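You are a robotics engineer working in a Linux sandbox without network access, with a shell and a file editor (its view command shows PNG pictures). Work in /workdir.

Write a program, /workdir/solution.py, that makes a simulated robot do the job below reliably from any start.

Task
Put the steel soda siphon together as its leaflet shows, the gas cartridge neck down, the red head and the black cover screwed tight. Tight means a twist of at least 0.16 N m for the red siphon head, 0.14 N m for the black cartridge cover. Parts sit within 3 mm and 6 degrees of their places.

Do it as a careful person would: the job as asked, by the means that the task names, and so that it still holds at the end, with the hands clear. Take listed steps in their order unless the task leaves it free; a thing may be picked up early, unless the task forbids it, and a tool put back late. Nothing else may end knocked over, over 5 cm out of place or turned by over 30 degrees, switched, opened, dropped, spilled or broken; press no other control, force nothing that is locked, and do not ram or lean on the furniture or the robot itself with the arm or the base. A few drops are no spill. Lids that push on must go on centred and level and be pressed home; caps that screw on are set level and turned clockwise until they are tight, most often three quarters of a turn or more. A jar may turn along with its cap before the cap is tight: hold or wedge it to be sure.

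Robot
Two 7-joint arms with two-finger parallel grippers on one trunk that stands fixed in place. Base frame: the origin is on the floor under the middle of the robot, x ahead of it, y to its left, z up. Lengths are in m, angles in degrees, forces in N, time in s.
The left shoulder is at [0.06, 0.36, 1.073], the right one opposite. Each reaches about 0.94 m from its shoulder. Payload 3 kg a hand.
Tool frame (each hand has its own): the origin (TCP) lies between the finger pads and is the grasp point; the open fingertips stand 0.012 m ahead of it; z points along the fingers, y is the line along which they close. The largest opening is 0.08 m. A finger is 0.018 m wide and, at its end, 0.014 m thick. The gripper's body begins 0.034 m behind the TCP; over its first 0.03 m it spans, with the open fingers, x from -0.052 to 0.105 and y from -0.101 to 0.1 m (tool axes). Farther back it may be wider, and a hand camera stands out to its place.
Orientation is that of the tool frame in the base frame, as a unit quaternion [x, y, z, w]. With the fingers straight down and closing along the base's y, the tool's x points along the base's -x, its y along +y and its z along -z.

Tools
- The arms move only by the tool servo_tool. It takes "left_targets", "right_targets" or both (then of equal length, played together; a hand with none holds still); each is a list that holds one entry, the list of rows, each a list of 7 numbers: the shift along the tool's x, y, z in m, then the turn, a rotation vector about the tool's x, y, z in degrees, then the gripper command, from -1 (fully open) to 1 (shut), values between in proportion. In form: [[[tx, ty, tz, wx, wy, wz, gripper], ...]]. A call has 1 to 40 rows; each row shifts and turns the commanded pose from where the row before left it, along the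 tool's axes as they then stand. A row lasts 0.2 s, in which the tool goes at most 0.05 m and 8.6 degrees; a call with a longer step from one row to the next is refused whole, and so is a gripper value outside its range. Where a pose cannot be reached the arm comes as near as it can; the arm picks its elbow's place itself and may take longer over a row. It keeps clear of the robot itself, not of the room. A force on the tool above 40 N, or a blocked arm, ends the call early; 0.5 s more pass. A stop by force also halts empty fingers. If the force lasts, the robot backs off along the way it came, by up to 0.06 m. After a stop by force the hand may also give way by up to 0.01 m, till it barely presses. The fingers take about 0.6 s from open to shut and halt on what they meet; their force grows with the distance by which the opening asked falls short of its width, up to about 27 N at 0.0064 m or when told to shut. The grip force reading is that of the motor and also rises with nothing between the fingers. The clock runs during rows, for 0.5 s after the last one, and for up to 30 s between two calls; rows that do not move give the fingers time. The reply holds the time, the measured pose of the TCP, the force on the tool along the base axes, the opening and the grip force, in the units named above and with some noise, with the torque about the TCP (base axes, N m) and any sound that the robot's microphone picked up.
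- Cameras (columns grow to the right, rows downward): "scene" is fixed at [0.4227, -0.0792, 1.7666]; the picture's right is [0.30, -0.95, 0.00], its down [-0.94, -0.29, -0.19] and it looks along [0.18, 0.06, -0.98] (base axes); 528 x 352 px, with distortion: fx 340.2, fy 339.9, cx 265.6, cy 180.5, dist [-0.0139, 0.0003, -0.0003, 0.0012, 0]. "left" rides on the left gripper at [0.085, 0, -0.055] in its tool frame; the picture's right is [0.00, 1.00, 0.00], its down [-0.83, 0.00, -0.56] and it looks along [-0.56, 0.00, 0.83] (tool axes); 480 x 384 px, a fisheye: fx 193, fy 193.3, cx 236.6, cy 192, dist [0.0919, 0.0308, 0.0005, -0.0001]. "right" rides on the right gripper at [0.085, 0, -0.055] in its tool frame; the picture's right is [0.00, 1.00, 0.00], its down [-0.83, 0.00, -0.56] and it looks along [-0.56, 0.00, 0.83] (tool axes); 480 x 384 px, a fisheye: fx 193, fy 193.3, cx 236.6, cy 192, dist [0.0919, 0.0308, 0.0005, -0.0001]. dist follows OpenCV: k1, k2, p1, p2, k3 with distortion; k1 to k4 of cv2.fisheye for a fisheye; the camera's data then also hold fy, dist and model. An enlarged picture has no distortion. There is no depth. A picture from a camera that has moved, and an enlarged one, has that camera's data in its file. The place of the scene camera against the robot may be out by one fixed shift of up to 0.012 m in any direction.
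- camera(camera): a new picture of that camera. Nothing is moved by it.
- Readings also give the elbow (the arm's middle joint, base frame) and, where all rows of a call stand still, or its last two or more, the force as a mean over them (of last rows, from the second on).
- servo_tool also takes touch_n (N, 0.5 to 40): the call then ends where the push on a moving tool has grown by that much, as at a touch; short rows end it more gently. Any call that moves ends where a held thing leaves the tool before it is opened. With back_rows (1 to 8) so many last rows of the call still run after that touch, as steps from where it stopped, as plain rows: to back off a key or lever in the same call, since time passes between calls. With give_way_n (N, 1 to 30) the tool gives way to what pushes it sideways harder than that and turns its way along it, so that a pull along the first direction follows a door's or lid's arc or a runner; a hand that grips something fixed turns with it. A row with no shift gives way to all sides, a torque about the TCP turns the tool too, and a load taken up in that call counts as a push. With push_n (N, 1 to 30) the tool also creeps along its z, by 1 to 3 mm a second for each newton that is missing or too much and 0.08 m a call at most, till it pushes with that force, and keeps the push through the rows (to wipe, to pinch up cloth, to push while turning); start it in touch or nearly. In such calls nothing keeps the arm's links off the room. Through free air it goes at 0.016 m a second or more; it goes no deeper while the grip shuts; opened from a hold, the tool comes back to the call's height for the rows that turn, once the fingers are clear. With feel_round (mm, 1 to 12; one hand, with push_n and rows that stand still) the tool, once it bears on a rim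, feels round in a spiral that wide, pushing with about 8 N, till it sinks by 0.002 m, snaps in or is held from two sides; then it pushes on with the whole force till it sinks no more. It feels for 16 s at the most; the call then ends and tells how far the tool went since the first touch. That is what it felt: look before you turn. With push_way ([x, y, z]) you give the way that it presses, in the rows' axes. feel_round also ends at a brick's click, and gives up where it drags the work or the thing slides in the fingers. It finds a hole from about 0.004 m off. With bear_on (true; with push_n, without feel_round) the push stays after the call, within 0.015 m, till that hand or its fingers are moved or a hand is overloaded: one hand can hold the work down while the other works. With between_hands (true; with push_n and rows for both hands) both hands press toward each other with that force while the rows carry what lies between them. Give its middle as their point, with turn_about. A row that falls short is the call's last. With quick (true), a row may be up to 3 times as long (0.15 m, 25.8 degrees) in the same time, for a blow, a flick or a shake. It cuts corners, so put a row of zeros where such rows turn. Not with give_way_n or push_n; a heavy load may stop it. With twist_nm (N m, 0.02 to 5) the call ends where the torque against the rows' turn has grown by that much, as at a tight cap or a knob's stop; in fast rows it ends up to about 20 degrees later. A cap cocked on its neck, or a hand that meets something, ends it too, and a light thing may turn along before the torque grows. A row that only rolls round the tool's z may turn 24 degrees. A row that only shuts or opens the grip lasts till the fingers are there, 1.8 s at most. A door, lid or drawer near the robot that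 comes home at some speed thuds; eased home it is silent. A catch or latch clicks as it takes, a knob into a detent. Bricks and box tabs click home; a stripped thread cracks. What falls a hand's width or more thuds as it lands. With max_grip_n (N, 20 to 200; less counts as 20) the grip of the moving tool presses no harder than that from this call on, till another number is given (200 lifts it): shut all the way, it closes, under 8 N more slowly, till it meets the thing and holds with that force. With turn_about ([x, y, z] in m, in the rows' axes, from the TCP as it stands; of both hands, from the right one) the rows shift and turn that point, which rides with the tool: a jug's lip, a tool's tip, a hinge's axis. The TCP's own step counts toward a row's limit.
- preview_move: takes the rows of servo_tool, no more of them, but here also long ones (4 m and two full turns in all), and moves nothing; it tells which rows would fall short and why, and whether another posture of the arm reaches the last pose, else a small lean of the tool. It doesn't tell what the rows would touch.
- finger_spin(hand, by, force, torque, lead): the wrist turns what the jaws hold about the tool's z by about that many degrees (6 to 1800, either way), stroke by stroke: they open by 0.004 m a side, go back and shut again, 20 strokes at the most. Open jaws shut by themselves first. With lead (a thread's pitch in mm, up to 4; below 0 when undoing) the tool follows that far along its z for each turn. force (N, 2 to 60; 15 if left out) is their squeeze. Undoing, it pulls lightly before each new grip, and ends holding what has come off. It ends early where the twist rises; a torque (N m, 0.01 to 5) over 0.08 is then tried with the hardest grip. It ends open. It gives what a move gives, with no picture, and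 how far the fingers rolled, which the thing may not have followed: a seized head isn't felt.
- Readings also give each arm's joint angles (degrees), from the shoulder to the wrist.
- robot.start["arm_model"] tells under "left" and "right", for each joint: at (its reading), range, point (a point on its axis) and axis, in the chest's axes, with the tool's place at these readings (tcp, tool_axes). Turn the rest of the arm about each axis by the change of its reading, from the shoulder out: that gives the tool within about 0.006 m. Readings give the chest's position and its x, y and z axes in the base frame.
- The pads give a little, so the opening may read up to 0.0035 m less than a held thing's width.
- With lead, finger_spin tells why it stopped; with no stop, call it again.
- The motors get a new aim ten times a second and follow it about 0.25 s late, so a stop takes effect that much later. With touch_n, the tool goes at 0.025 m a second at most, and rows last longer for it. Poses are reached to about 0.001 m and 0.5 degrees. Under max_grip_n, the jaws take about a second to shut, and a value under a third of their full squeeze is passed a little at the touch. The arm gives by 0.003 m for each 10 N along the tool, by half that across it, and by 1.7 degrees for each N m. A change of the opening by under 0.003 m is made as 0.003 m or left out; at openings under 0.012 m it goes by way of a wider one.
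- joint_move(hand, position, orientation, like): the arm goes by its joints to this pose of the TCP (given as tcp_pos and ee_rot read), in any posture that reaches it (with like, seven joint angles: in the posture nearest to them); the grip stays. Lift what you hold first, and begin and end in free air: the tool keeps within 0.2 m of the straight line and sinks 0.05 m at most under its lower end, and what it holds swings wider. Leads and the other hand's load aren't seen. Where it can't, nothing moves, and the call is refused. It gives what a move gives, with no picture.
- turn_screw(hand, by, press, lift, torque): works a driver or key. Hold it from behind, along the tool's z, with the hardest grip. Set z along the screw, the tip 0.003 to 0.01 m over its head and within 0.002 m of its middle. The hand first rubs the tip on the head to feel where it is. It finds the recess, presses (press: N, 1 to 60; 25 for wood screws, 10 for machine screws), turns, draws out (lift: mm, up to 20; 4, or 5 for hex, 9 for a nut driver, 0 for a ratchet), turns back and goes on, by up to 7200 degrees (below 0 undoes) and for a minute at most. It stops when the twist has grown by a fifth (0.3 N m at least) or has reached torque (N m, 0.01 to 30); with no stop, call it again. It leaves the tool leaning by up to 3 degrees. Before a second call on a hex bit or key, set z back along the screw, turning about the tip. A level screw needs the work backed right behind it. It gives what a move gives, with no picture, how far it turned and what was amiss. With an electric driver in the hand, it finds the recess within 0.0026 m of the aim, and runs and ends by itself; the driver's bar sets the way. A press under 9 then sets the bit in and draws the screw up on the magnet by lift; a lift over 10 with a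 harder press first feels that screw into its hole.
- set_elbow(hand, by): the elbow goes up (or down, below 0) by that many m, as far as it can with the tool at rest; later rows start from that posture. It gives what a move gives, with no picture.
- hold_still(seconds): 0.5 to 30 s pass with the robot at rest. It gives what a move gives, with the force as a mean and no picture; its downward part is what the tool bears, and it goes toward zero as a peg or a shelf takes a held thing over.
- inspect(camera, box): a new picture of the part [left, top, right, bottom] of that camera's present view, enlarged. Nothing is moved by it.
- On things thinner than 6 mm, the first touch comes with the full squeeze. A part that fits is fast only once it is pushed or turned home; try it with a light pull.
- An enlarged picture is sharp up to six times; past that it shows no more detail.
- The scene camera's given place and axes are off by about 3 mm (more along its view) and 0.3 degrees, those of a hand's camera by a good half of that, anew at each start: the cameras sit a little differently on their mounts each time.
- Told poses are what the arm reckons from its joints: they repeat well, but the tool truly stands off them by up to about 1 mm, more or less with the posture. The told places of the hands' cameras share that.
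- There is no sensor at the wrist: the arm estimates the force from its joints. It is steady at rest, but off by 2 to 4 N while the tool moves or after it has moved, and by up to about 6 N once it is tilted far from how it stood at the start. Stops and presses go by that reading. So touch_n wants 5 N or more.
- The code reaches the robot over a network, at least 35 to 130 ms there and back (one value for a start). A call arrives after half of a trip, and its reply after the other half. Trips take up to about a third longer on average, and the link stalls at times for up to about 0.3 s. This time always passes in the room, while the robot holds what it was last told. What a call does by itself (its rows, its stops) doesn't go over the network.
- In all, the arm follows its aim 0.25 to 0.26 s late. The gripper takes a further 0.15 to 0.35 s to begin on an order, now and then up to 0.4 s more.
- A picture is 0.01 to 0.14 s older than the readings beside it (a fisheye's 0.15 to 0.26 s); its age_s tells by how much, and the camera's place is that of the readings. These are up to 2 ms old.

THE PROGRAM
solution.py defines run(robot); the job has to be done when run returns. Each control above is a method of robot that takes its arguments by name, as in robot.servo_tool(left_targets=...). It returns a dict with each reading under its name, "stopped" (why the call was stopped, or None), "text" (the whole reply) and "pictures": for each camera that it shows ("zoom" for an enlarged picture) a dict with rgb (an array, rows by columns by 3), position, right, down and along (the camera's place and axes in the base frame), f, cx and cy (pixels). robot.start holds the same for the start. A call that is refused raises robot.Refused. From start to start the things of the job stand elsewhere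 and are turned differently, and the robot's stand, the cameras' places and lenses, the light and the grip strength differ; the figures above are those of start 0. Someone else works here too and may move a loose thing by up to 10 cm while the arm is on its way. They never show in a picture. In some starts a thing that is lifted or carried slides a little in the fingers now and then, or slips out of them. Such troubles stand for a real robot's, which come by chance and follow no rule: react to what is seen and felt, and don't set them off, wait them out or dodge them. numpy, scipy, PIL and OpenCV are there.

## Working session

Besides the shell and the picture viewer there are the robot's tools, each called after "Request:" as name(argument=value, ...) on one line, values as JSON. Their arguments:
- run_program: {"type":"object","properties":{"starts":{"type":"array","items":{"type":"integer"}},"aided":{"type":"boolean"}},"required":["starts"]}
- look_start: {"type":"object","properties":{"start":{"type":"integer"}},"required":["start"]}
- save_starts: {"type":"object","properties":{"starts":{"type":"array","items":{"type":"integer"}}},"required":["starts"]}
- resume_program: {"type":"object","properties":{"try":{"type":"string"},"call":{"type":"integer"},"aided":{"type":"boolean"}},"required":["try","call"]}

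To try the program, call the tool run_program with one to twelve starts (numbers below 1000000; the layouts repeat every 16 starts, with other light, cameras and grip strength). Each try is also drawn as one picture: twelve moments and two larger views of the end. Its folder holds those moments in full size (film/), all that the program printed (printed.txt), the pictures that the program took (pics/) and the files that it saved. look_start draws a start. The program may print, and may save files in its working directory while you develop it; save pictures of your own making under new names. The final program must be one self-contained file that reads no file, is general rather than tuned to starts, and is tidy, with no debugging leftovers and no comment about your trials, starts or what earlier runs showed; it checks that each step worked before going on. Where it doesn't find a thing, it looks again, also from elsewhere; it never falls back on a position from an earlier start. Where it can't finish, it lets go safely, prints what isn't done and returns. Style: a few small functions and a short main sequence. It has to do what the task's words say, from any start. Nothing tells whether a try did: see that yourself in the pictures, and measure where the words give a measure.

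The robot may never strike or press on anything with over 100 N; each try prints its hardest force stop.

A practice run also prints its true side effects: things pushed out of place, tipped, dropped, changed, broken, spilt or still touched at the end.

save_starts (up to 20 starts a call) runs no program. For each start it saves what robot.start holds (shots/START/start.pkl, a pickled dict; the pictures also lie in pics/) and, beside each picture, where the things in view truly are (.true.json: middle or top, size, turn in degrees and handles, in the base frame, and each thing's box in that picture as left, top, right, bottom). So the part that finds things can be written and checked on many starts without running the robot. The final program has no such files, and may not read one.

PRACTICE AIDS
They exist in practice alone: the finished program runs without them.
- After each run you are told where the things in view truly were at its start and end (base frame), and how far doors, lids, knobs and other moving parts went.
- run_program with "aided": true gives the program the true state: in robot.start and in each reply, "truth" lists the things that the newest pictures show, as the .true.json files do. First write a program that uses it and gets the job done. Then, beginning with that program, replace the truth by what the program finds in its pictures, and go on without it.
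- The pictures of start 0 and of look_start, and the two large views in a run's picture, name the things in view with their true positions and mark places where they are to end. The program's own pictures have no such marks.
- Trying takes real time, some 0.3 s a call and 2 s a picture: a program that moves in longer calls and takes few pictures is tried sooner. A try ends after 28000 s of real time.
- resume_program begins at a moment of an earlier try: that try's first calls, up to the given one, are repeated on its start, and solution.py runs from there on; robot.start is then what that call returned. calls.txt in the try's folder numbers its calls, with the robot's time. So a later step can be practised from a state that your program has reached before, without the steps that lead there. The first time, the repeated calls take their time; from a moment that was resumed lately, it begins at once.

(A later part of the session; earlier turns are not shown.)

```bash
cd /workdir; python3 -c "
import json,pickle
d=pickle.load(open('shots/3/start.pkl','rb'))
print(d.keys()); print(d['pictures'].keys())
for c in ['scene','left','right']:
  print({k:(v if k!='rgb' else v.shape) for k,v in d['pictures'][c].items()})
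for t in json.load(open('shots/3/pics/000_scene.true.json'))['things']: print(t)
"
cat > solution.py <<'E'
import numpy as np
from PIL import Image
def run(robot):
    print(dir(robot))
    print(robot.start.keys())
    k=0
    for box in [[100,20,280,160],[100,20,190,90],[170,20,260,90],[100,80,190,150],[170,70,260,140],[230,0,300,60],[220,60,300,140]]:
        r=robot.inspect(camera='scene',box=box)
        p=r['pictures']['zoom']
        print({kk:(v if kk!='rgb' else v.shape) for kk,v in p.items()})
    print(r['text'])
E
```

```text
dict_keys(['stopped', 'text', 'time', 'left_tcp_pos', 'left_ee_rot', 'left_force', 'left_torque', 'left_finger_gap', 'left_gripper_force', 'left_joint angles', 'left_elbow', 'right_tcp_pos', 'right_ee_rot', 'right_force', 'right_torque', 'right_finger_gap', 'right_gripper_force', 'right_joint angles', 'right_elbow', 'chest position', 'chest axes', 'pictures', 'arm_model'])
dict_keys(['scene', 'right', 'left'])
{'position': array([0.5731, 0.666 , 1.57  ]), 'right': array([-0.9429, -0.3332,  0.    ]), 'down': array([-0.2585,  0.7316, -0.6308]), 'along': array([ 0.2102, -0.5947, -0.776 ]), 'f': 473.6, 'cx': 265.6, 'cy': 180.5, 'fy': 473.2, 'dist': array([-0.0139,  0.0003, -0.0003,  0.0012,  0.    ]), 'model': 'radial', 'age_s': 0.051, 'rgb': (352, 528, 3)}
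{'position': array([0.3968, 0.3318, 1.0874]), 'right': array([6.e-04, 1.e+00, 6.e-04]), 'down': array([ 8.275e-01, -8.000e-04,  5.615e-01]), 'along': array([ 5.615e-01,  1.000e-04, -8.275e-01]), 'f': 193.0, 'cx': 236.6, 'cy': 192.0, 'fy': 193.3, 'dist': array([ 0.0919,  0.0308,  0.0005, -0.0001]), 'model': 'fisheye', 'age_s': 0.2, 'rgb': (384, 480, 3)}
{'position': array([ 0.5527, -0.125 ,  1.1673]), 'right': array([6.e-04, 1.e+00, 1.e-03]), 'down': array([ 0.8271, -0.0011,  0.562 ]), 'along': array([ 5.620e-01,  6.000e-04, -8.271e-01]), 'f': 193.0, 'cx': 236.6, 'cy': 192.0, 'fy': 193.3, 'dist': array([ 0.0919,  0.0308,  0.0005, -0.0001]), 'model': 'fisheye', 'age_s': 0.214, 'rgb': (384, 480, 3)}
{'name': 'steel siphon flask', 'centre': [0.677, 0.096, 0.822], 'size': [0.08, 0.08, 0.165], 'yaw': 23.0, 'tilt': 0, 'foot_top_z': [0.74, 0.905], 'box': [294, 163, 334, 235]}
{'name': 'white level sleeve', 'centre': [0.733, 0.208, 0.864], 'size': [0.03, 0.028, 0.048], 'yaw': -89.0, 'tilt': 0, 'foot_top_z': [0.84, 0.888], 'box': [263, 205, 280, 232]}
{'name': 'blue riser tube', 'centre': [0.789, 0.209, 0.824], 'size': [0.03, 0.03, 0.139], 'yaw': -89.0, 'tilt': 0, 'foot_top_z': [0.755, 0.894], 'box': [233, 200, 250, 244]}
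{'name': 'siphon gasket', 'centre': [0.751, -0.095, 0.744], 'size': [0.03, 0.028, 0.008], 'yaw': -176.0, 'tilt': 0, 'foot_top_z': [0.74, 0.748], 'box': [299, 142, 312, 153]}
{'name': 'brass gas valve', 'centre': [0.811, 0.074, 0.756], 'size': [0.018, 0.018, 0.032], 'yaw': 162.0, 'tilt': 0, 'foot_top_z': [0.74, 0.772], 'box': [253, 183, 261, 198]}
{'name': 'gas cartridge', 'centre': [0.783, 0.025, 0.773], 'size': [0.018, 0.018, 0.066], 'yaw': 71.0, 'tilt': 0, 'foot_top_z': [0.74, 0.806], 'box': [273, 161, 281, 183]}
{'name': 'red siphon head', 'centre': [0.547, 0.13, 0.76], 'size': [0.098, 0.042, 0.064], 'yaw': -171.0, 'tilt': 90, 'foot_top_z': [0.723, 0.797], 'box': [348, 226, 398, 262]}
{'name': 'black cartridge cover', 'centre': [0.605, 0.236, 0.756], 'size': [0.032, 0.032, 0.078], 'yaw': 65.0, 'tilt': 90, 'foot_top_z': [0.74, 0.772], 'box': [312, 263, 350, 302]}
{'name': 'empanada', 'centre': [0.597, 0.425, 0.759], 'size': [0.096, 0.048, 0.03], 'yaw': -86.0, 'tilt': 0, 'foot_top_z': [0.744, 0.774], 'box': [304, 357, 325, 363]}
{'name': 'empanada', 'centre': [0.68, 0.425, 0.759], 'size': [0.097, 0.048, 0.03], 'yaw': -93.0, 'tilt': 0, 'foot_top_z': [0.744, 0.774], 'box': [244, 342, 281, 363]}
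{'name': 'baking tray', 'centre': [0.675, 0.425, 0.745], 'size': [0.125, 0.27, 0.01], 'yaw': -90.0, 'tilt': 0, 'foot_top_z': [0.74, 0.75], 'box': [179, 311, 346, 363]}
{'name': 'cartridge holder', 'centre': [0.655, -0.015, 0.753], 'size': [0.05, 0.05, 0.026], 'yaw': -90.0, 'tilt': 0, 'foot_top_z': [0.74, 0.766], 'box': [329, 171, 350, 195]}
{'name': 'tube holder', 'centre': [0.761, 0.208, 0.81], 'size': [0.08, 0.13, 0.14], 'yaw': -89.0, 'tilt': 0, 'foot_top_z': [0.74, 0.88], 'box': [220, 195, 294, 277]}
{'name': 'empanada box left front ear', 'centre': [0.546, 0.592, 0.741], 'handles': [[0.555, 0.569, 0.741]], 'moves': 'turns', 'axis': [-1.0, 0.0, 0.0], 'pivot': [0.545, 0.62, 0.741], 'now': -0.0, 'shut_open': [90.0, 0.0]}
{'name': 'empanada', 'centre': [0.763, 0.425, 0.759], 'size': [0.096, 0.048, 0.03], 'yaw': -88.0, 'tilt': 0, 'foot_top_z': [0.744, 0.774], 'box': [198, 325, 234, 363]}
{'name': 'empanada box inner wall', 'centre': [0.675, 0.543, 0.741], 'handles': [[0.675, 0.529, 0.741]], 'moves': 'turns', 'axis': [-1.0, 0.0, 0.0], 'pivot': [0.675, 0.565, 0.741], 'now': 0.0, 'shut_open': [90.0, 0.0]}
```

Request:
run_program(starts=[9])

```text
start 9: the program ran to its end; ended at 1 s after 7 calls; force stops 0; side effects: none; picture: runs/002_start9/film.png
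truly, at the start (base frame, m): steel siphon flask middle [0.758, -0.04, 0.822], turned 73.0 degrees; white level sleeve middle [0.778, 0.074, 0.864], turned -85.0 degrees; blue riser tube middle [0.834, 0.079, 0.824], turned -85.0 degrees; siphon gasket middle [0.765, -0.241, 0.744], turned 148.0 degrees; brass gas valve middle [0.644, -0.178, 0.756], turned 51.0 degrees; gas cartridge middle [0.84, -0.196, 0.773], turned -147.0 degrees; red siphon head middle [0.662, 0.024, 0.772], turned -91.0 degrees; black cartridge cover middle [0.776, -0.136, 0.756], turned 14.0 degrees; cartridge holder middle [0.705, -0.165, 0.753], turned -90.0 degrees; empanada middle [0.647, 0.275, 0.759], turned -86.0 degrees; empanada middle [0.73, 0.275, 0.759], turned -93.0 degrees; baking tray middle [0.725, 0.275, 0.745], turned -90.0 degrees; empanada middle [0.813, 0.275, 0.759], turned -88.0 degrees; empanada box inner wall middle [0.725, 0.393, 0.741], turned to 0.0 degrees (shut 90.0, open 0.0); empanada box wall top middle [0.725, 0.418, 0.741], turned to -0.0 degrees (shut 90.0, open 0.0); empanada box left front ear middle [0.596, 0.442, 0.741], turned to -0.0 degrees (shut 90.0, open 0.0)
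truly, at the end (base frame, m): steel siphon flask middle [0.758, -0.04, 0.822], turned 73.0 degrees; white level sleeve middle [0.778, 0.074, 0.864], turned -85.0 degrees; blue riser tube middle [0.834, 0.079, 0.824], turned -85.0 degrees; siphon gasket middle [0.765, -0.241, 0.744], turned 148.0 degrees; brass gas valve middle [0.644, -0.178, 0.756], turned 51.0 degrees; gas cartridge middle [0.84, -0.196, 0.773], turned -147.0 degrees; red siphon head middle [0.662, 0.024, 0.772], turned -91.0 degrees; black cartridge cover middle [0.776, -0.136, 0.756], turned 14.0 degrees; cartridge holder middle [0.705, -0.165, 0.753], turned -90.0 degrees; empanada middle [0.647, 0.275, 0.759], turned -86.0 degrees; empanada middle [0.73, 0.275, 0.759], turned -93.0 degrees; baking tray middle [0.725, 0.275, 0.745], turned -90.0 degrees; empanada middle [0.813, 0.275, 0.759], turned -88.0 degrees; empanada box inner wall middle [0.725, 0.393, 0.741], turned to 0.0 degrees (shut 90.0, open 0.0); empanada box wall top middle [0.725, 0.418, 0.741], turned to -0.0 degrees (shut 90.0, open 0.0); empanada box left front ear middle [0.596, 0.442, 0.741], turned to -0.0 degrees (shut 90.0, open 0.0)
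truly, parts that move: empanada box inner wall turns from 90 (shut) to 0 (open) degrees: 0 at the start, 0 to 0 on the way, 0 at the end; empanada box wall top turns from 90 (shut) to 0 (open) degrees: -0 at the start, -0 to -0 on the way, -0 at the end; empanada box left front ear turns from 90 (shut) to 0 (open) degrees: -0 at the start, -0 to -0 on the way, -0 at the end
'__gt__', '__hash__', '__init__', '__init_subclass__', '__le__', '__lt__', '__module__', '__ne__', '__new__', '__reduce__', '__reduce_ex__', '__repr__', '__setattr__', '__sizeof__', '__static_attributes__', '__str__', '__subclasshook__', '__weakref__', '_answer', '_n', 'start']
dict_keys(['stopped', 'text', 'time', 'left_tcp_pos', 'left_ee_rot', 'left_force', 'left_torque', 'left_finger_gap', 'left_gripper_force', 'left_joint angles', 'left_elbow', 'right_tcp_pos', 'right_ee_rot', 'right_force', 'right_torque', 'right_finger_gap', 'right_gripper_force', 'right_joint angles', 'right_elbow', 'chest position', 'chest axes', 'pictures', 'arm_model'])
{'position': array([0.3745, 0.0446, 1.6746]), 'right': array([-0.3261, -0.9453,  0.    ]), 'down': array([-0.874 ,  0.3015, -0.381 ]), 'along': array([ 0.3602, -0.1242, -0.9246]), 'f': 1068.5, 'cx': 455.1, 'cy': 405.6, 'age_s': 0.085, 'rgb': (354, 528, 3)}
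{'position': array([0.3745, 0.0446, 1.6746]), 'right': array([-0.3261, -0.9453,  0.    ]), 'down': array([-0.874 ,  0.3015, -0.381 ]), 'along': array([ 0.3602, -0.1242, -0.9246]), 'f': 2129.5, 'cx': 870.9, 'cy': 808.5, 'age_s': 0.098, 'rgb': (354, 528, 3)}
{'position': array([0.3745, 0.0446, 1.6746]), 'right': array([-0.3261, -0.9453,  0.    ]), 'down': array([-0.874 ,  0.3015, -0.381 ]), 'along': array([ 0.3602, -0.1242, -0.9246]), 'f': 2134.5, 'cx': 519.2, 'cy': 809.1, 'age_s': 0.044, 'rgb': (354, 528, 3)}
{'position': array([0.3745, 0.0446, 1.6746]), 'right': array([-0.3261, -0.9453,  0.    ]), 'down': array([-0.874 ,  0.3015, -0.381 ]), 'along': array([ 0.3602, -0.1242, -0.9246]), 'f': 2139.5, 'cx': 873.1, 'cy': 507.9, 'age_s': 0.057, 'rgb': (354, 528, 3)}
{'position': array([0.3745, 0.0446, 1.6746]), 'right': array([-0.3261, -0.9453,  0.    ]), 'down': array([-0.874 ,  0.3015, -0.381 ]), 'along': array([ 0.3602, -0.1242, -0.9246]), 'f': 2142.0, 'cx': 519.5, 'cy': 558.3, 'age_s': 0.091, 'rgb': (354, 528, 3)}
{'position': array([0.3745, 0.0446, 1.6746]), 'right': array([-0.3261, -0.9453,  0.    ]), 'down': array([-0.874 ,  0.3015, -0.381 ]), 'along': array([ 0.3602, -0.1242, -0.9246]), 'f': 2489.2, 'cx': 268.0, 'cy': 1060.9, 'age_s': 0.037, 'rgb': (354, 528, 3)}
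{'position': array([0.3745, 0.0446, 1.6746]), 'right': array([-0.3261, -0.9453,  0.    ]), 'down': array([-0.874 ,  0.3015, -0.381 ]), 'along': array([ 0.3602, -0.1242, -0.9246]), 'f': 1875.9, 'cx': 288.9, 'cy': 533.0, 'age_s': 0.05, 'rgb': (354, 528, 3)}
4.41 times; it has an f, cx and cy of its own
```

```bash
cd /workdir; ls -R runs/002_start9; cat runs/002_start9/calls.txt; cat runs/002_start9/printed.txt | head -c 1500;  tail -c 600 runs/002_start9/printed.txt; python3 -c "
from PIL import Image
import glob
fs=sorted(glob.glob('runs/002_start9/pics/*zoom*.png'))
print(fs)
W=Image.new('RGB',(528*3,354*3))
for i,f in enumerate(fs): W.paste(Image.open(f),((i%3)*528,(i//3)*354))
W.save('dev/a.png')
"
```

```text
runs/002_start9:
calls.txt
film
film.png
pics
printed.txt
solution.py

runs/002_start9/film:
00_0s.png
01_0s.png
02_0s.png
03_0s.png
04_0s.png
05_0s.png
06_1s.png
07_1s.png
08_1s.png
09_1s.png
10_1s.png
11_1s.png

runs/002_start9/pics:
000_left.json
000_left.png
000_right.json
000_right.png
000_scene.json
000_scene.png
001_zoom.json
001_zoom.png
002_zoom.json
002_zoom.png
003_zoom.json
003_zoom.png
004_zoom.json
004_zoom.png
005_zoom.json
005_zoom.png
006_zoom.json
006_zoom.png
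007_zoom.json
007_zoom.png
1 0.1 s inspect
2 0.1 s inspect
3 0.2 s inspect
4 0.3 s inspect
5 0.4 s inspect
6 0.5 s inspect
7 0.6 s inspect
['Refused', '__class__', '__copy__', '__deepcopy__', '__delattr__', '__dict__', '__dir__', '__doc__', '__eq__', '__firstlineno__', '__format__', '__ge__', '__getattr__', '__getattribute__', '__getstate__', '__gt__', '__hash__', '__init__', '__init_subclass__', '__le__', '__lt__', '__module__', '__ne__', '__new__', '__reduce__', '__reduce_ex__', '__repr__', '__setattr__', '__sizeof__', '__static_attributes__', '__str__', '__subclasshook__', '__weakref__', '_answer', '_n', 'start']
dict_keys(['stopped', 'text', 'time', 'left_tcp_pos', 'left_ee_rot', 'left_force', 'left_torque', 'left_finger_gap', 'left_gripper_force', 'left_joint angles', 'left_elbow', 'right_tcp_pos', 'right_ee_rot', 'right_force', 'right_torque', 'right_finger_gap', 'right_gripper_force', 'right_joint angles', 'right_elbow', 'chest position', 'chest axes', 'pictures', 'arm_model'])
{'position': array([0.3745, 0.0446, 1.6746]), 'right': array([-0.3261, -0.9453,  0.    ]), 'down': array([-0.874 ,  0.3015, -0.381 ]), 'along': array([ 0.3602, -0.1242, -0.9246]), 'f': 1068.5, 'cx': 455.1, 'cy': 405.6, 'age_s': 0.085, 'rgb': (354, 528, 3)}
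{'position': array([0.3745, 0.0446, 1.6746]), 'right': array([-0.3261, -0.9453,  0.    ]), 'down': array([-0.874 ,  0.3015, -0.381 ]), 'along': array([ 0.3602, -0.1242, -0.9246]), 'f': 2129.5, 'cx': 870.9, 'cy': 808.5, 'age_s': 0.098, 'rgb': (354, 528, 3)}
{'position': array([0.3745, 0.0446, 1.6746]), 'right': array([-0.3261, -0.9453,  0.    ]), 'down': array([-0.874 ,  0.3015, -, 'age_s': 0.091, 'rgb': (354, 528, 3)}
{'position': array([0.3745, 0.0446, 1.6746]), 'right': array([-0.3261, -0.9453,  0.    ]), 'down': array([-0.874 ,  0.3015, -0.381 ]), 'along': array([ 0.3602, -0.1242, -0.9246]), 'f': 2489.2, 'cx': 268.0, 'cy': 1060.9, 'age_s': 0.037, 'rgb': (354, 528, 3)}
{'position': array([0.3745, 0.0446, 1.6746]), 'right': array([-0.3261, -0.9453,  0.    ]), 'down': array([-0.874 ,  0.3015, -0.381 ]), 'along': array([ 0.3602, -0.1242, -0.9246]), 'f': 1875.9, 'cx': 288.9, 'cy': 533.0, 'age_s': 0.05, 'rgb': (354, 528, 3)}
4.41 times; it has an f, cx and cy of its own
['runs/002_start9/pics/001_zoom.png', 'runs/002_start9/pics/002_zoom.png', 'runs/002_start9/pics/003_zoom.png', 'runs/002_start9/pics/004_zoom.png', 'runs/002_start9/pics/005_zoom.png', 'runs/002_start9/pics/006_zoom.png', 'runs/002_start9/pics/007_zoom.png']
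```

View /workdir/dev/a.png

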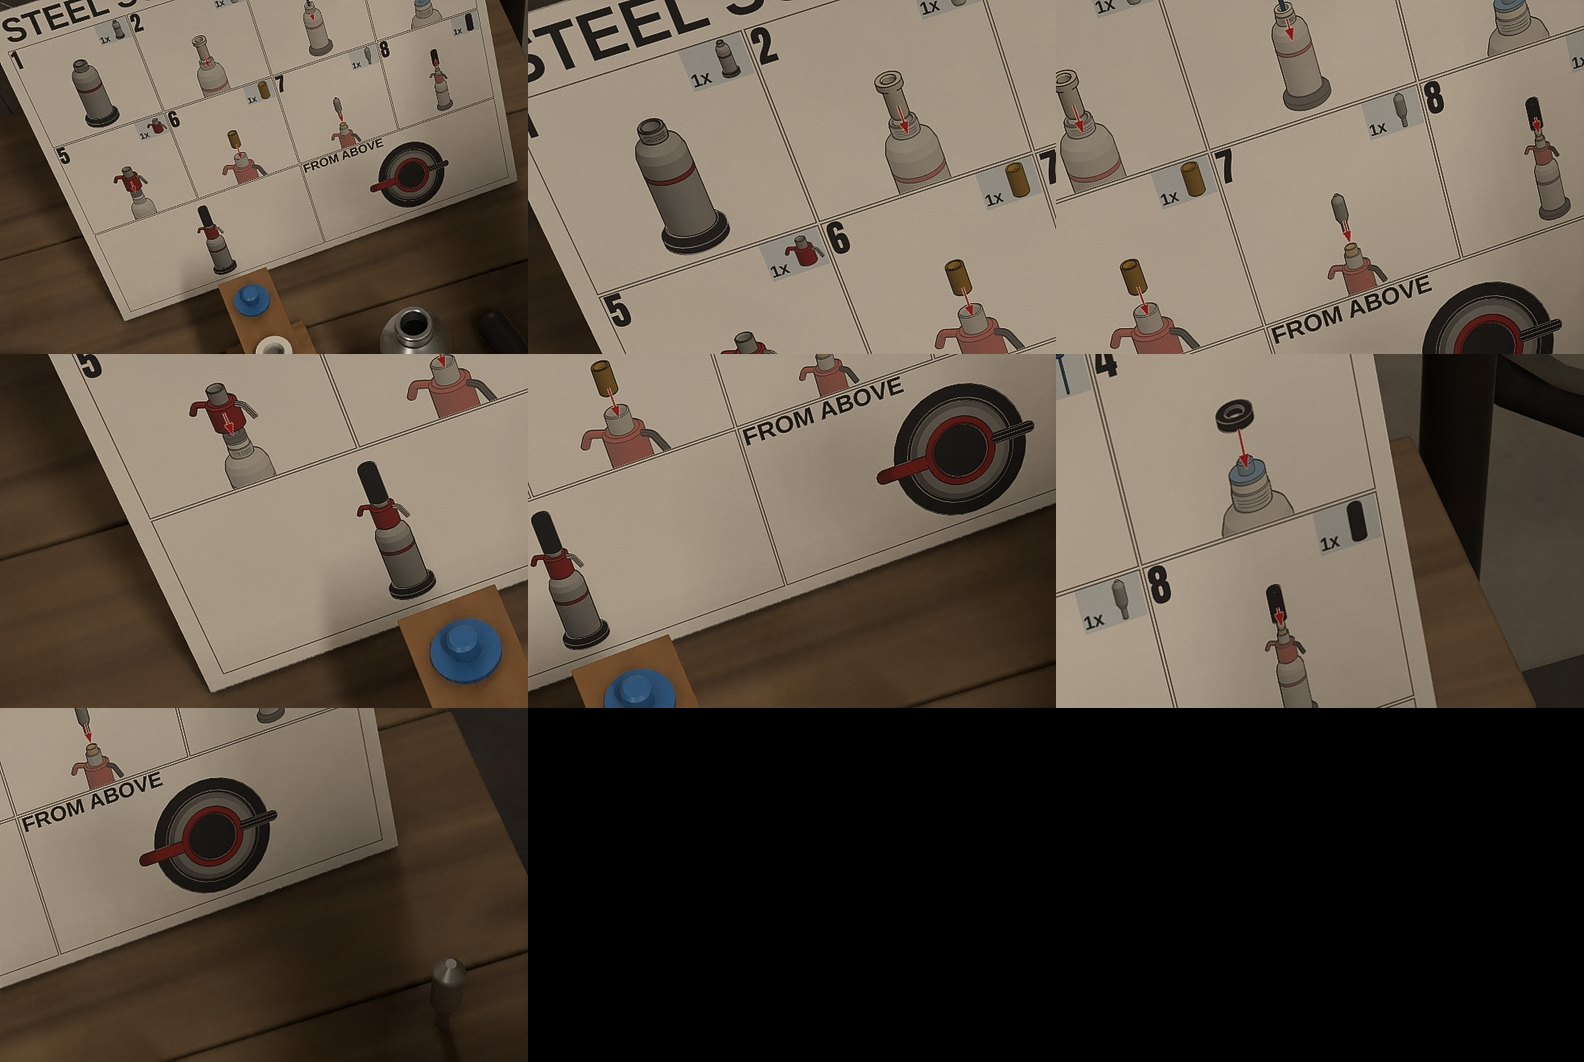

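```bash
cd /workdir; cat > dev/base0.py <<'E'
import time, json
import numpy as np
from scipy.spatial.transform import Rotation as Rot
UP=np.array([0,0,1.])
def unit(v):
    v=np.asarray(v,float); return v/np.linalg.norm(v)
def frame(z,x):
    z=unit(z); x=unit(np.asarray(x,float)-z*np.dot(x,z)); return np.column_stack([x,np.cross(z,x),z])
def down(yaw,lean=0):
    """yaw: heading in which the camera looks; lean: fingers lean toward that heading"""
    h=np.array([np.cos(np.radians(yaw)),np.sin(np.radians(yaw)),0]); a=np.radians(lean)
    return frame(h*np.sin(a)-UP*np.cos(a), -h*np.cos(a)-UP*np.sin(a))
class Arm:
    def __init__(s,robot,name):
        s.robot=robot; s.name=name; s.grip=-1; s.note(robot.start)
    def note(s,r):
        s.last=r; s.p=np.array(r[s.name+'_tcp_pos']); s.R=Rot.from_quat(r[s.name+'_ee_rot']).as_matrix(); s.gap=r[s.name+'_finger_gap']; s.q=np.array(r[s.name+'_joint angles']); return r
    def rows(s,p,R,step=0.04,turn=8):
        rv=Rot.from_matrix(s.R.T@R).as_rotvec(); d=np.asarray(p)-s.p
        n=max(1,int(np.ceil(max(np.linalg.norm(d)/step,np.degrees(np.linalg.norm(rv))/turn))))
        out=[];Rc=s.R
        for i in range(n):
            out.append([*(Rc.T@d/n),*np.degrees(rv/n),s.grip]); Rc=Rc@Rot.from_rotvec(rv/n).as_matrix()
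        return [[float(v) for v in r] for r in out]
    def servo(s,rows,**k):
        for i in range(0,len(rows),40):
            r=s.note(s.robot.servo_tool(**{s.name+'_targets':[rows[i:i+40]]},**k))
            if r['stopped']: break
        return r
    def move(s,p,R=None,step=0.04,**k):
        R=s.R if R is None else R
        r=s.servo(s.rows(p,R,step),**k)
        return r
    def jaws(s,gap,n=1,**k):
        s.grip=float(np.clip(1-gap/0.04,-1,1)); return s.servo([[0,0,0,0,0,0,s.grip]]*n,**k)
def project(pic,P):
    d=np.atleast_2d(P)-pic['position']; x,y,z=d@pic['right'],d@pic['down'],d@pic['along']
    if pic.get('model')=='fisheye':
        r=np.hypot(x,y)+1e-12; t=np.arctan2(r,z); k=pic['dist']; s=t*(1+k[0]*t**2+k[1]*t**4+k[2]*t**6+k[3]*t**8)/r
        u,v=x*s,y*s
    else: u,v=x/z,y/z
    return np.stack([pic['cx']+pic['f']*u,pic['cy']+pic.get('fy',pic['f'])*v],-1)
def truth(robot):
    return {t['name']:t for t in robot.start['truth']} if isinstance(robot.start['truth'],list) else robot.start['truth']
E
cat dev/base0.py > solution.py; cat >> solution.py <<'E'
def run(robot):
    print(robot.start['truth'])
    a=Arm(robot,'right')
    t=time.time()
    r=a.move([0.6,-0.2,1.05],down(0))
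    print(r.keys(), r['pictures'].keys(), r['text'], time.time()-t)
    print(r.get('truth'))
    t=time.time()
    r=robot.camera(camera='right'); print(r.keys(), r['text'], time.time()-t)
    t=time.time()
    r=robot.inspect(camera='right',box=[180,140,300,236]); print(r.keys(), r['text'], time.time()-t)
    print({kk:(v if kk!='rgb' else v.shape) for kk,v in r['pictures']['zoom'].items()})
    r=robot.inspect(camera='right',box=[20,40,140,136]); print(r.keys(), r['text'], time.time()-t)
    print({kk:(v if kk!='rgb' else v.shape) for kk,v in r['pictures']['zoom'].items()})
    r=robot.inspect(camera='right',box=[200,100,240,250]); print(r.keys(), r['text'], time.time()-t)
    print({kk:(v if kk!='rgb' else v.shape) for kk,v in r['pictures']['zoom'].items()})
    r=robot.preview_move(right_targets=[[[-0.9,0,0,0,0,0,-1]]]); print(r)
    r=robot.preview_move(right_targets=[[[0,0,0,0,0,170,-1]]]); print(r)
E
```

```text
(no output)
```

Request:
run_program(starts=[0], aided=true)

```text
start 0: the program ran to its end; ended at 3 s after 7 calls; force stops 0; side effects: none; picture: runs/003_start0/film.png
truly, at the start (base frame, m): steel siphon flask middle [0.619, -0.069, 0.822], turned 106.0 degrees; white level sleeve middle [0.736, 0.046, 0.864], turned -88.0 degrees; blue riser tube middle [0.792, 0.048, 0.824], turned -88.0 degrees; siphon gasket middle [0.758, -0.229, 0.744], turned 133.0 degrees; brass gas valve middle [0.541, -0.176, 0.756], turned 177.0 degrees; gas cartridge middle [0.618, 0.142, 0.773], turned -106.0 degrees; red siphon head middle [0.788, -0.126, 0.76], turned 85.0 degrees; black cartridge cover middle [0.538, -0.056, 0.756], turned -92.0 degrees; empanada middle [0.597, 0.275, 0.759], turned -86.0 degrees; empanada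 middle [0.68, 0.275, 0.759], turned -93.0 degrees; baking tray middle [0.675, 0.275, 0.745], turned -90.0 degrees; empanada middle [0.763, 0.275, 0.759], turned -88.0 degrees; tube holder middle [0.764, 0.047, 0.81], turned -88.0 degrees; empanada box inner wall middle [0.675, 0.393, 0.741], turned to 0.0 degrees (shut 90.0, open 0.0); empanada box wall top middle [0.675, 0.418, 0.741], turned to -0.0 degrees (shut 90.0, open 0.0); empanada box left front ear middle [0.546, 0.442, 0.741], turned to -0.0 degrees (shut 90.0, open 0.0)
truly, at the end (base frame, m): steel siphon flask middle [0.619, -0.069, 0.822], turned 106.0 degrees; white level sleeve middle [0.736, 0.046, 0.864], turned -88.0 degrees; blue riser tube middle [0.792, 0.048, 0.824], turned -88.0 degrees; siphon gasket middle [0.758, -0.229, 0.744], turned 133.0 degrees; brass gas valve middle [0.541, -0.176, 0.756], turned 177.0 degrees; gas cartridge middle [0.618, 0.142, 0.773], turned -106.0 degrees; red siphon head middle [0.788, -0.126, 0.76], turned 85.0 degrees; black cartridge cover middle [0.538, -0.056, 0.756], turned -92.0 degrees; empanada middle [0.597, 0.275, 0.759], turned -86.0 degrees; empanada middle [0.68, 0.275, 0.759], turned -93.0 degrees; baking tray middle [0.675, 0.275, 0.745], turned -90.0 degrees; cartridge holder middle [0.655, -0.165, 0.753], turned -90.0 degrees; empanada middle [0.763, 0.275, 0.759], turned -88.0 degrees; tube holder middle [0.764, 0.047, 0.81], turned -88.0 degrees; empanada box inner wall middle [0.675, 0.393, 0.741], turned to 0.0 degrees (shut 90.0, open 0.0); empanada box wall top middle [0.675, 0.418, 0.741], turned to -0.0 degrees (shut 90.0, open 0.0)
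truly, parts that move: empanada box inner wall turns from 90 (shut) to 0 (open) degrees: 0 at the start, 0 to 0 on the way, 0 at the end; empanada box wall top turns from 90 (shut) to 0 (open) degrees: -0 at the start, -0 to -0 on the way, -0 at the end; empanada box left front ear turns from 90 (shut) to 0 (open) degrees: -0 at the start, -0 to -0 on the way, -0 at the end
ure of the arm reaches the last pose)', 'truth': [{'name': 'steel siphon flask', 'centre': [0.619, -0.069, 0.822], 'size': [0.08, 0.08, 0.165], 'yaw': 106.0, 'tilt': 0, 'foot_top_z': [0.74, 0.905]}, {'name': 'white level sleeve', 'centre': [0.736, 0.046, 0.864], 'size': [0.03, 0.028, 0.048], 'yaw': -88.0, 'tilt': 0, 'foot_top_z': [0.84, 0.888]}, {'name': 'blue riser tube', 'centre': [0.792, 0.048, 0.824], 'size': [0.03, 0.03, 0.139], 'yaw': -88.0, 'tilt': 0, 'foot_top_z': [0.755, 0.894]}, {'name': 'siphon gasket', 'centre': [0.758, -0.229, 0.744], 'size': [0.03, 0.028, 0.008], 'yaw': 133.0, 'tilt': 0, 'foot_top_z': [0.74, 0.748]}, {'name': 'brass gas valve', 'centre': [0.541, -0.176, 0.756], 'size': [0.018, 0.018, 0.032], 'yaw': 177.0, 'tilt': 0, 'foot_top_z': [0.74, 0.772]}, {'name': 'gas cartridge', 'centre': [0.618, 0.142, 0.773], 'size': [0.018, 0.018, 0.066], 'yaw': -106.0, 'tilt': 0, 'foot_top_z': [0.74, 0.806]}, {'name': 'red siphon head', 'centre': [0.788, -0.126, 0.76], 'size': [0.098, 0.042, 0.064], 'yaw': 85.0, 'tilt': 90, 'foot_top_z': [0.723, 0.797]}, {'name': 'black cartridge cover', 'centre': [0.538, -0.056, 0.756], 'size': [0.032, 0.032, 0.078], 'yaw': -92.0, 'tilt': 90, 'foot_top_z': [0.74, 0.772]}, {'name': 'empanada', 'centre': [0.597, 0.275, 0.759], 'size': [0.096, 0.048, 0.03], 'yaw': -86.0, 'tilt': 0, 'foot_top_z': [0.744, 0.774]}, {'name': 'empanada', 'centre': [0.68, 0.275, 0.759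], 'size': [0.097, 0.048, 0.03], 'yaw': -93.0, 'tilt': 0, 'foot_top_z': [0.744, 0.774]}, {'name': 'baking tray', 'centre': [0.675, 0.275, 0.745], 'size': [0.125, 0.27, 0.01], 'yaw': -90.0, 'tilt': 0, 'foot_top_z': [0.74, 0.75]}, {'name': 'cartridge holder', 'centre': [0.655, -0.165, 0.753], 'size': [0.05, 0.05, 0.026], 'yaw': -90.0, 'tilt': 0, 'foot_top_z': [0.74, 0.766]}, {'name': 'empanada', 'centre': [0.763, 0.275, 0.759], 'size': [0.096, 0.048, 0.03], 'yaw': -88.0, 'tilt': 0, 'foot_top_z': [0.744, 0.774]}, {'name': 'tube holder', 'centre': [0.764, 0.047, 0.81], 'size': [0.08, 0.13, 0.14], 'yaw': -88.0, 'tilt': 0, 'foot_top_z': [0.74, 0.88]}, {'name': 'empanada box inner wall', 'centre': [0.675, 0.393, 0.741], 'handles': [[0.675, 0.379, 0.741]], 'moves': 'turns', 'axis': [-1.0, 0.0, 0.0], 'pivot': [0.675, 0.415, 0.741], 'now': 0.0, 'shut_open': [90.0, 0.0]}, {'name': 'empanada box wall top', 'centre': [0.675, 0.418, 0.741], 'moves': 'turns', 'axis': [-1.0, 0.0, 0.0], 'pivot': [0.675, 0.422, 0.741], 'now': -0.0, 'shut_open': [90.0, 0.0]}], 'pictures': {}}
```

```bash
cd /workdir; grep -v "^\[{'name" runs/003_start0/printed.txt | sed "s/'truth'.*//" | grep -v "^left_\|^chest" | cut -c1-900; cat runs/003_start0/calls.txt; ls runs/003_start0/pics
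```

```text
dict_keys(['stopped', 'text', 'time', 'left_tcp_pos', 'left_ee_rot', 'left_force', 'left_torque', 'left_finger_gap', 'left_gripper_force', 'left_joint angles', 'left_elbow', 'right_tcp_pos', 'right_ee_rot', 'right_force', 'right_torque', 'right_finger_gap', 'right_gripper_force', 'right_joint angles', 'right_elbow', "right joints allow a turn about the tool's z of", 'chest position', 'chest axes', 
right_tcp_pos: [0.5997, -0.2, 1.0501]
right_ee_rot: [0.0, 1.0, -0.001, -0.001]
right_force: [-1.0, -1.1, -0.2]
right_torque: [0.04, -0.17, 0.04]
right_finger_gap: 0.08
right_gripper_force: 0.1
right_joint angles: [8.6, 3.8, 8.1, 117.0, -0.7, 59.3, 17.1]
right_elbow: [0.1601, -0.3329, 1.383]
right joints allow a turn about the tool's z of: [100.0, -220.0]
dict_keys(['stopped', 'text', 'taken', 
dict_keys(['stopped', 'text', '3.84 times; it has an f, cx and cy of its own', 
{'position': array([ 0.5152, -0.1996,  1.1054]), 'right': array([-6.0e-04,  1.0e+00,  1.8e-03]), 'down': array([ 8.272e-01, -5.000e-04,  5.620e-01]), 'along': array([ 0.562 ,  0.0018, -0.8272]), 'f': 740.7, 'cx': 225.6, 'cy': 256.3, 'age_s': 0.224, 'rgb': (480, 480, 3)}
dict_keys(['stopped', 'text', '1.36 times; it has an f, cx and cy of its own', 
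{'position': array([ 0.5153, -0.1996,  1.1053]), 'right': array([-6.e-04,  1.e+00,  2.e-03]), 'down': array([ 8.273e-01, -6.000e-04,  5.619e-01]), 'along': array([ 0.5619,  0.0021, -0.8273]), 'f': 262.2, 'cx': 562.2, 'cy': 562.2, 'age_s': 0.217, 'rgb': (480, 480, 3)}
dict_keys(['stopped', 'text', '3.04 times; it has an f, cx and cy of its own', 
{'position': array([ 0.5152, -0.1997,  1.1053]), 'right': array([-6.0e-04,  1.0e+00,  2.2e-03]), 'down': array([ 8.273e-01, -7.000e-04,  5.618e-01]), 'along': array([ 0.5618,  0.0022, -0.8273]), 'f': 587.5, 'cx': 293.8, 'cy': 298.0, 'age_s': 0.201, 'rgb': (480, 480, 3)}
{'stopped': None, 'text': 'right hand would fall short: row 1 (row 1: the arm is stretched; short by 0.673 m and 0.0 degrees; no clear posture reaches the last pose from here)', 'right hand would fall short': 'row 1 (row 1: the arm is stretched; short by 0.673 m and 0.0 degrees; no clear posture reaches the last pose from here)', 
{'stopped': None, 'text': 'right hand would fall short: row 1 (row 1: joint 2, 7 at its end (1 is at the shoulder); short by 0.0 m and 21.0 degrees; another posture of the arm reaches the last pose)', 'right hand would fall short': 'row 1 (row 1: joint 2, 7 at its end (1 is at the shoulder); short by 0.0 m and 21.0 degrees; another posture of the arm reaches the last pose)', 
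1 1.6 s servo_tool
2 1.8 s camera
3 1.9 s inspect
4 2.1 s inspect
5 2.2 s inspect
6 2.4 s preview_move
7 2.5 s preview_move
000_left.json
000_left.png
000_right.json
000_right.png
000_scene.json
000_scene.png
002_right.json
002_right.png
003_zoom.json
003_zoom.png
004_zoom.json
004_zoom.png
005_zoom.json
005_zoom.png
```

```bash
cd /workdir; cat >> dev/base0.py <<'E'
CAM=np.array([0.085,0,-0.055])
def campic(a):
    p=dict(a.robot.start['pictures'][a.name]) if 'pictures' in a.robot.start and a.name in a.robot.start['pictures'] else dict(f=193,fy=193.3,cx=236.6,cy=192,dist=[0.0919,0.0308,0.0005,-0.0001],model='fisheye')
    p.update(position=a.p+a.R@CAM,right=a.R@[0,1,0],down=a.R@[-0.827,0,-0.562],along=a.R@[-0.562,0,0.827]); return p
def zoom(a,P,rad):
    p=campic(a); d=np.linalg.norm(P-p['position']); u,v=project(p,P)[0]; h=max(rad/d*193,20)
    box=[int(max(u-h,0)),int(max(v-h,0)),int(min(u+h,480)),int(min(v+h,384))]
    return a.robot.inspect(camera=a.name,box=box)['pictures']['zoom']
def aim(a,P,R,dist):
    """put the camera at dist from P, P on optical axis"""
    c=np.asarray(P)-dist*(R@[-0.562,0,0.827]); return a.move(c-R@CAM,R)
E
cat dev/base0.py > solution.py; cat >> solution.py <<'E'
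def run(robot):
    T=truth(robot)
    a=Arm(robot,'right'); l=Arm(robot,'left')
    l.move([0.45,0.45,1.1])
    C=lambda n:np.array(T[n]['centre'])
    a.move([0.6,-0.2,1.08],down(0))
    for n,P,rad,dist,lean,yaw in [('f',C('steel siphon flask')+[0,0,0.07],0.04,0.16,-30,0),('f',C('steel siphon flask')+[0,0,0.07],0.04,0.16,10,0),
        ('s',C('white level sleeve')+[0,0,0.015],0.03,0.16,-30,0),('s',C('white level sleeve')+[0.028,0,0.0],0.06,0.2,10,70),
        ('h',C('red siphon head'),0.06,0.2,-30,0),('h',C('red siphon head'),0.06,0.2,0,0),
        ('g',C('siphon gasket'),0.03,0.16,0,0),('v',C('brass gas valve'),0.03,0.17,0,0),('v',C('brass gas valve'),0.03,0.17,-30,0),
        ('k',np.array([0.655,-0.165,0.753]),0.04,0.17,0,0)]:
        a.move([a.p[0],a.p[1],1.05])
        R=down(yaw,lean); c=P-dist*(R@[-0.562,0,0.827])-R@CAM
        a.move([c[0],c[1],1.05],R)
        r=aim(a,P,R,dist); print(n,r['stopped'],a.p)
        zoom(a,P,rad)
    a.move([a.p[0],a.p[1],1.1]); a.move([0.5,-0.4,1.1],down(0))
    a=l
    for n,P,rad,dist,lean,yaw in [('c',C('gas cartridge'),0.045,0.17,20,0),('c',C('black cartridge cover'),0.05,0.2,0,-80),]:
        a.move([a.p[0],a.p[1],1.05])
        R=down(yaw,lean); c=P-dist*(R@[-0.562,0,0.827])-R@CAM
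        a.move([c[0],c[1],1.05],R)
        r=aim(a,P,R,dist); print(n,r['stopped'],a.p)
        zoom(a,P,rad)
E
cat > dev/mont.py <<'E'
import sys,glob
from PIL import Image, ImageDraw
def mont(fs,out='/workdir/dev/a.png',cols=4,size=400):
    W=Image.new('RGB',(size*min(cols,len(fs)),size*((len(fs)+cols-1)//cols)))
    for i,f in enumerate(fs):
        im=Image.open(f).convert('RGB') if isinstance(f,str) else Image.fromarray(f)
        k=size/max(im.size); im=im.resize((int(im.size[0]*k),int(im.size[1]*k)),Image.LANCZOS)
        if isinstance(f,str): ImageDraw.Draw(im).text((3,3),f.split('/')[-1],fill=(255,255,0))
        W.paste(im,((i%cols)*size,(i//cols)*size))
    W.save(out)
if __name__=='__main__':
    mont(sys.argv[3:],cols=int(sys.argv[1]),size=int(sys.argv[2]))
E
```

```text
(no output)
```

Request:
run_program(starts=[0], aided=true)

```text
start 0: the program ran to its end; ended at 75 s after 52 calls; force stops 2, the hardest at 113 N; side effects: none; picture: runs/004_start0/film.png
truly, at the start (base frame, m): steel siphon flask middle [0.619, -0.069, 0.822], turned 106.0 degrees; white level sleeve middle [0.736, 0.046, 0.864], turned -88.0 degrees; blue riser tube middle [0.792, 0.048, 0.824], turned -88.0 degrees; siphon gasket middle [0.758, -0.229, 0.744], turned 133.0 degrees; brass gas valve middle [0.541, -0.176, 0.756], turned 177.0 degrees; gas cartridge middle [0.618, 0.142, 0.773], turned -106.0 degrees; red siphon head middle [0.788, -0.126, 0.76], turned 85.0 degrees; black cartridge cover middle [0.538, -0.056, 0.756], turned -92.0 degrees; empanada middle [0.597, 0.275, 0.759], turned -86.0 degrees; empanada middle [0.68, 0.275, 0.759], turned -93.0 degrees; baking tray middle [0.675, 0.275, 0.745], turned -90.0 degrees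; empanada middle [0.763, 0.275, 0.759], turned -88.0 degrees; tube holder middle [0.764, 0.047, 0.81], turned -88.0 degrees; empanada box inner wall middle [0.675, 0.393, 0.741], turned to 0.0 degrees (shut 90.0, open 0.0); empanada box wall top middle [0.675, 0.418, 0.741], turned to -0.0 degrees (shut 90.0, open 0.0); empanada box left front ear middle [0.546, 0.442, 0.741], turned to -0.0 degrees (shut 90.0, open 0.0)
truly, at the end (base frame, m): steel siphon flask middle [0.619, -0.069, 0.822], turned 106.0 degrees; white level sleeve middle [0.736, 0.046, 0.864], turned -88.0 degrees; blue riser tube middle [0.792, 0.048, 0.824], turned -88.0 degrees; siphon gasket middle [0.758, -0.229, 0.744], turned 133.0 degrees; brass gas valve middle [0.541, -0.176, 0.756], turned 177.0 degrees; gas cartridge middle [0.618, 0.142, 0.773], turned -106.0 degrees; red siphon head middle [0.788, -0.126, 0.76], turned 85.0 degrees; black cartridge cover middle [0.538, -0.056, 0.756], turned -92.0 degrees; cartridge holder middle [0.655, -0.165, 0.753], turned -90.0 degrees; tube holder middle [0.764, 0.047, 0.81], turned -88.0 degrees; empanada middle [0.597, 0.275, 0.759], turned -86.0 degrees; empanada middle [0.68, 0.275, 0.759], turned -93.0 degrees; baking tray middle [0.675, 0.275, 0.745], turned -90.0 degrees; empanada middle [0.763, 0.275, 0.759], turned -88.0 degrees
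truly, parts that move: empanada box inner wall turns from 90 (shut) to 0 (open) degrees: 0 at the start, 0 to 0 on the way, 0 at the end; empanada box wall top turns from 90 (shut) to 0 (open) degrees: -0 at the start, -0 to -0 on the way, -0 at the end; empanada box left front ear turns from 90 (shut) to 0 (open) degrees: -0 at the start, -0 to -0 on the way, -0 at the end; empanada box left side turns from 90 (shut) to 0 (open) degrees: 0 at the start, 0 to 0 on the way, 0 at the end; empanada box left back ear turns from 90 (shut) to 0 (open) degrees: 0 at the start, 0 to 0 on the way, 0 at the end; empanada box front wall turns from 90 (shut) to 0 (open) degrees: -0 at the start, -0 to -0 on the way, -0 at the end
f None [ 0.6532 -0.0685  0.9617]
f None [ 0.6012 -0.0696  0.9686]
s None [ 0.702  -0.0012  1.0469]
s None [0.7491 0.002  0.9681]
h None [ 0.7648 -0.0297  1.0458]
h None [ 0.7596 -0.1267  0.8699]
g None [ 0.7529 -0.2312  0.8216]
v None [ 0.5307 -0.176   0.8416]
v stopped in row 6 (right hand): the force on the tool passed its limit at 113 N (the readings are from after the stop); the commanded pose is now the measured one [ 0.5761 -0.1742  0.8777]
k stopped in row 6 (right hand): the force on the tool passed its limit at 62 N (the readings are from after the stop); the commanded pose is now the measured one [ 0.6449 -0.1656  0.8694]
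c None [0.579  0.1418 0.8501]
c None [ 0.5332 -0.0293  0.8665]
```

```bash
cd /workdir; python3 dev/mont.py 4 440 runs/004*/pics/*zoom.png
```

```text
(no output)
```

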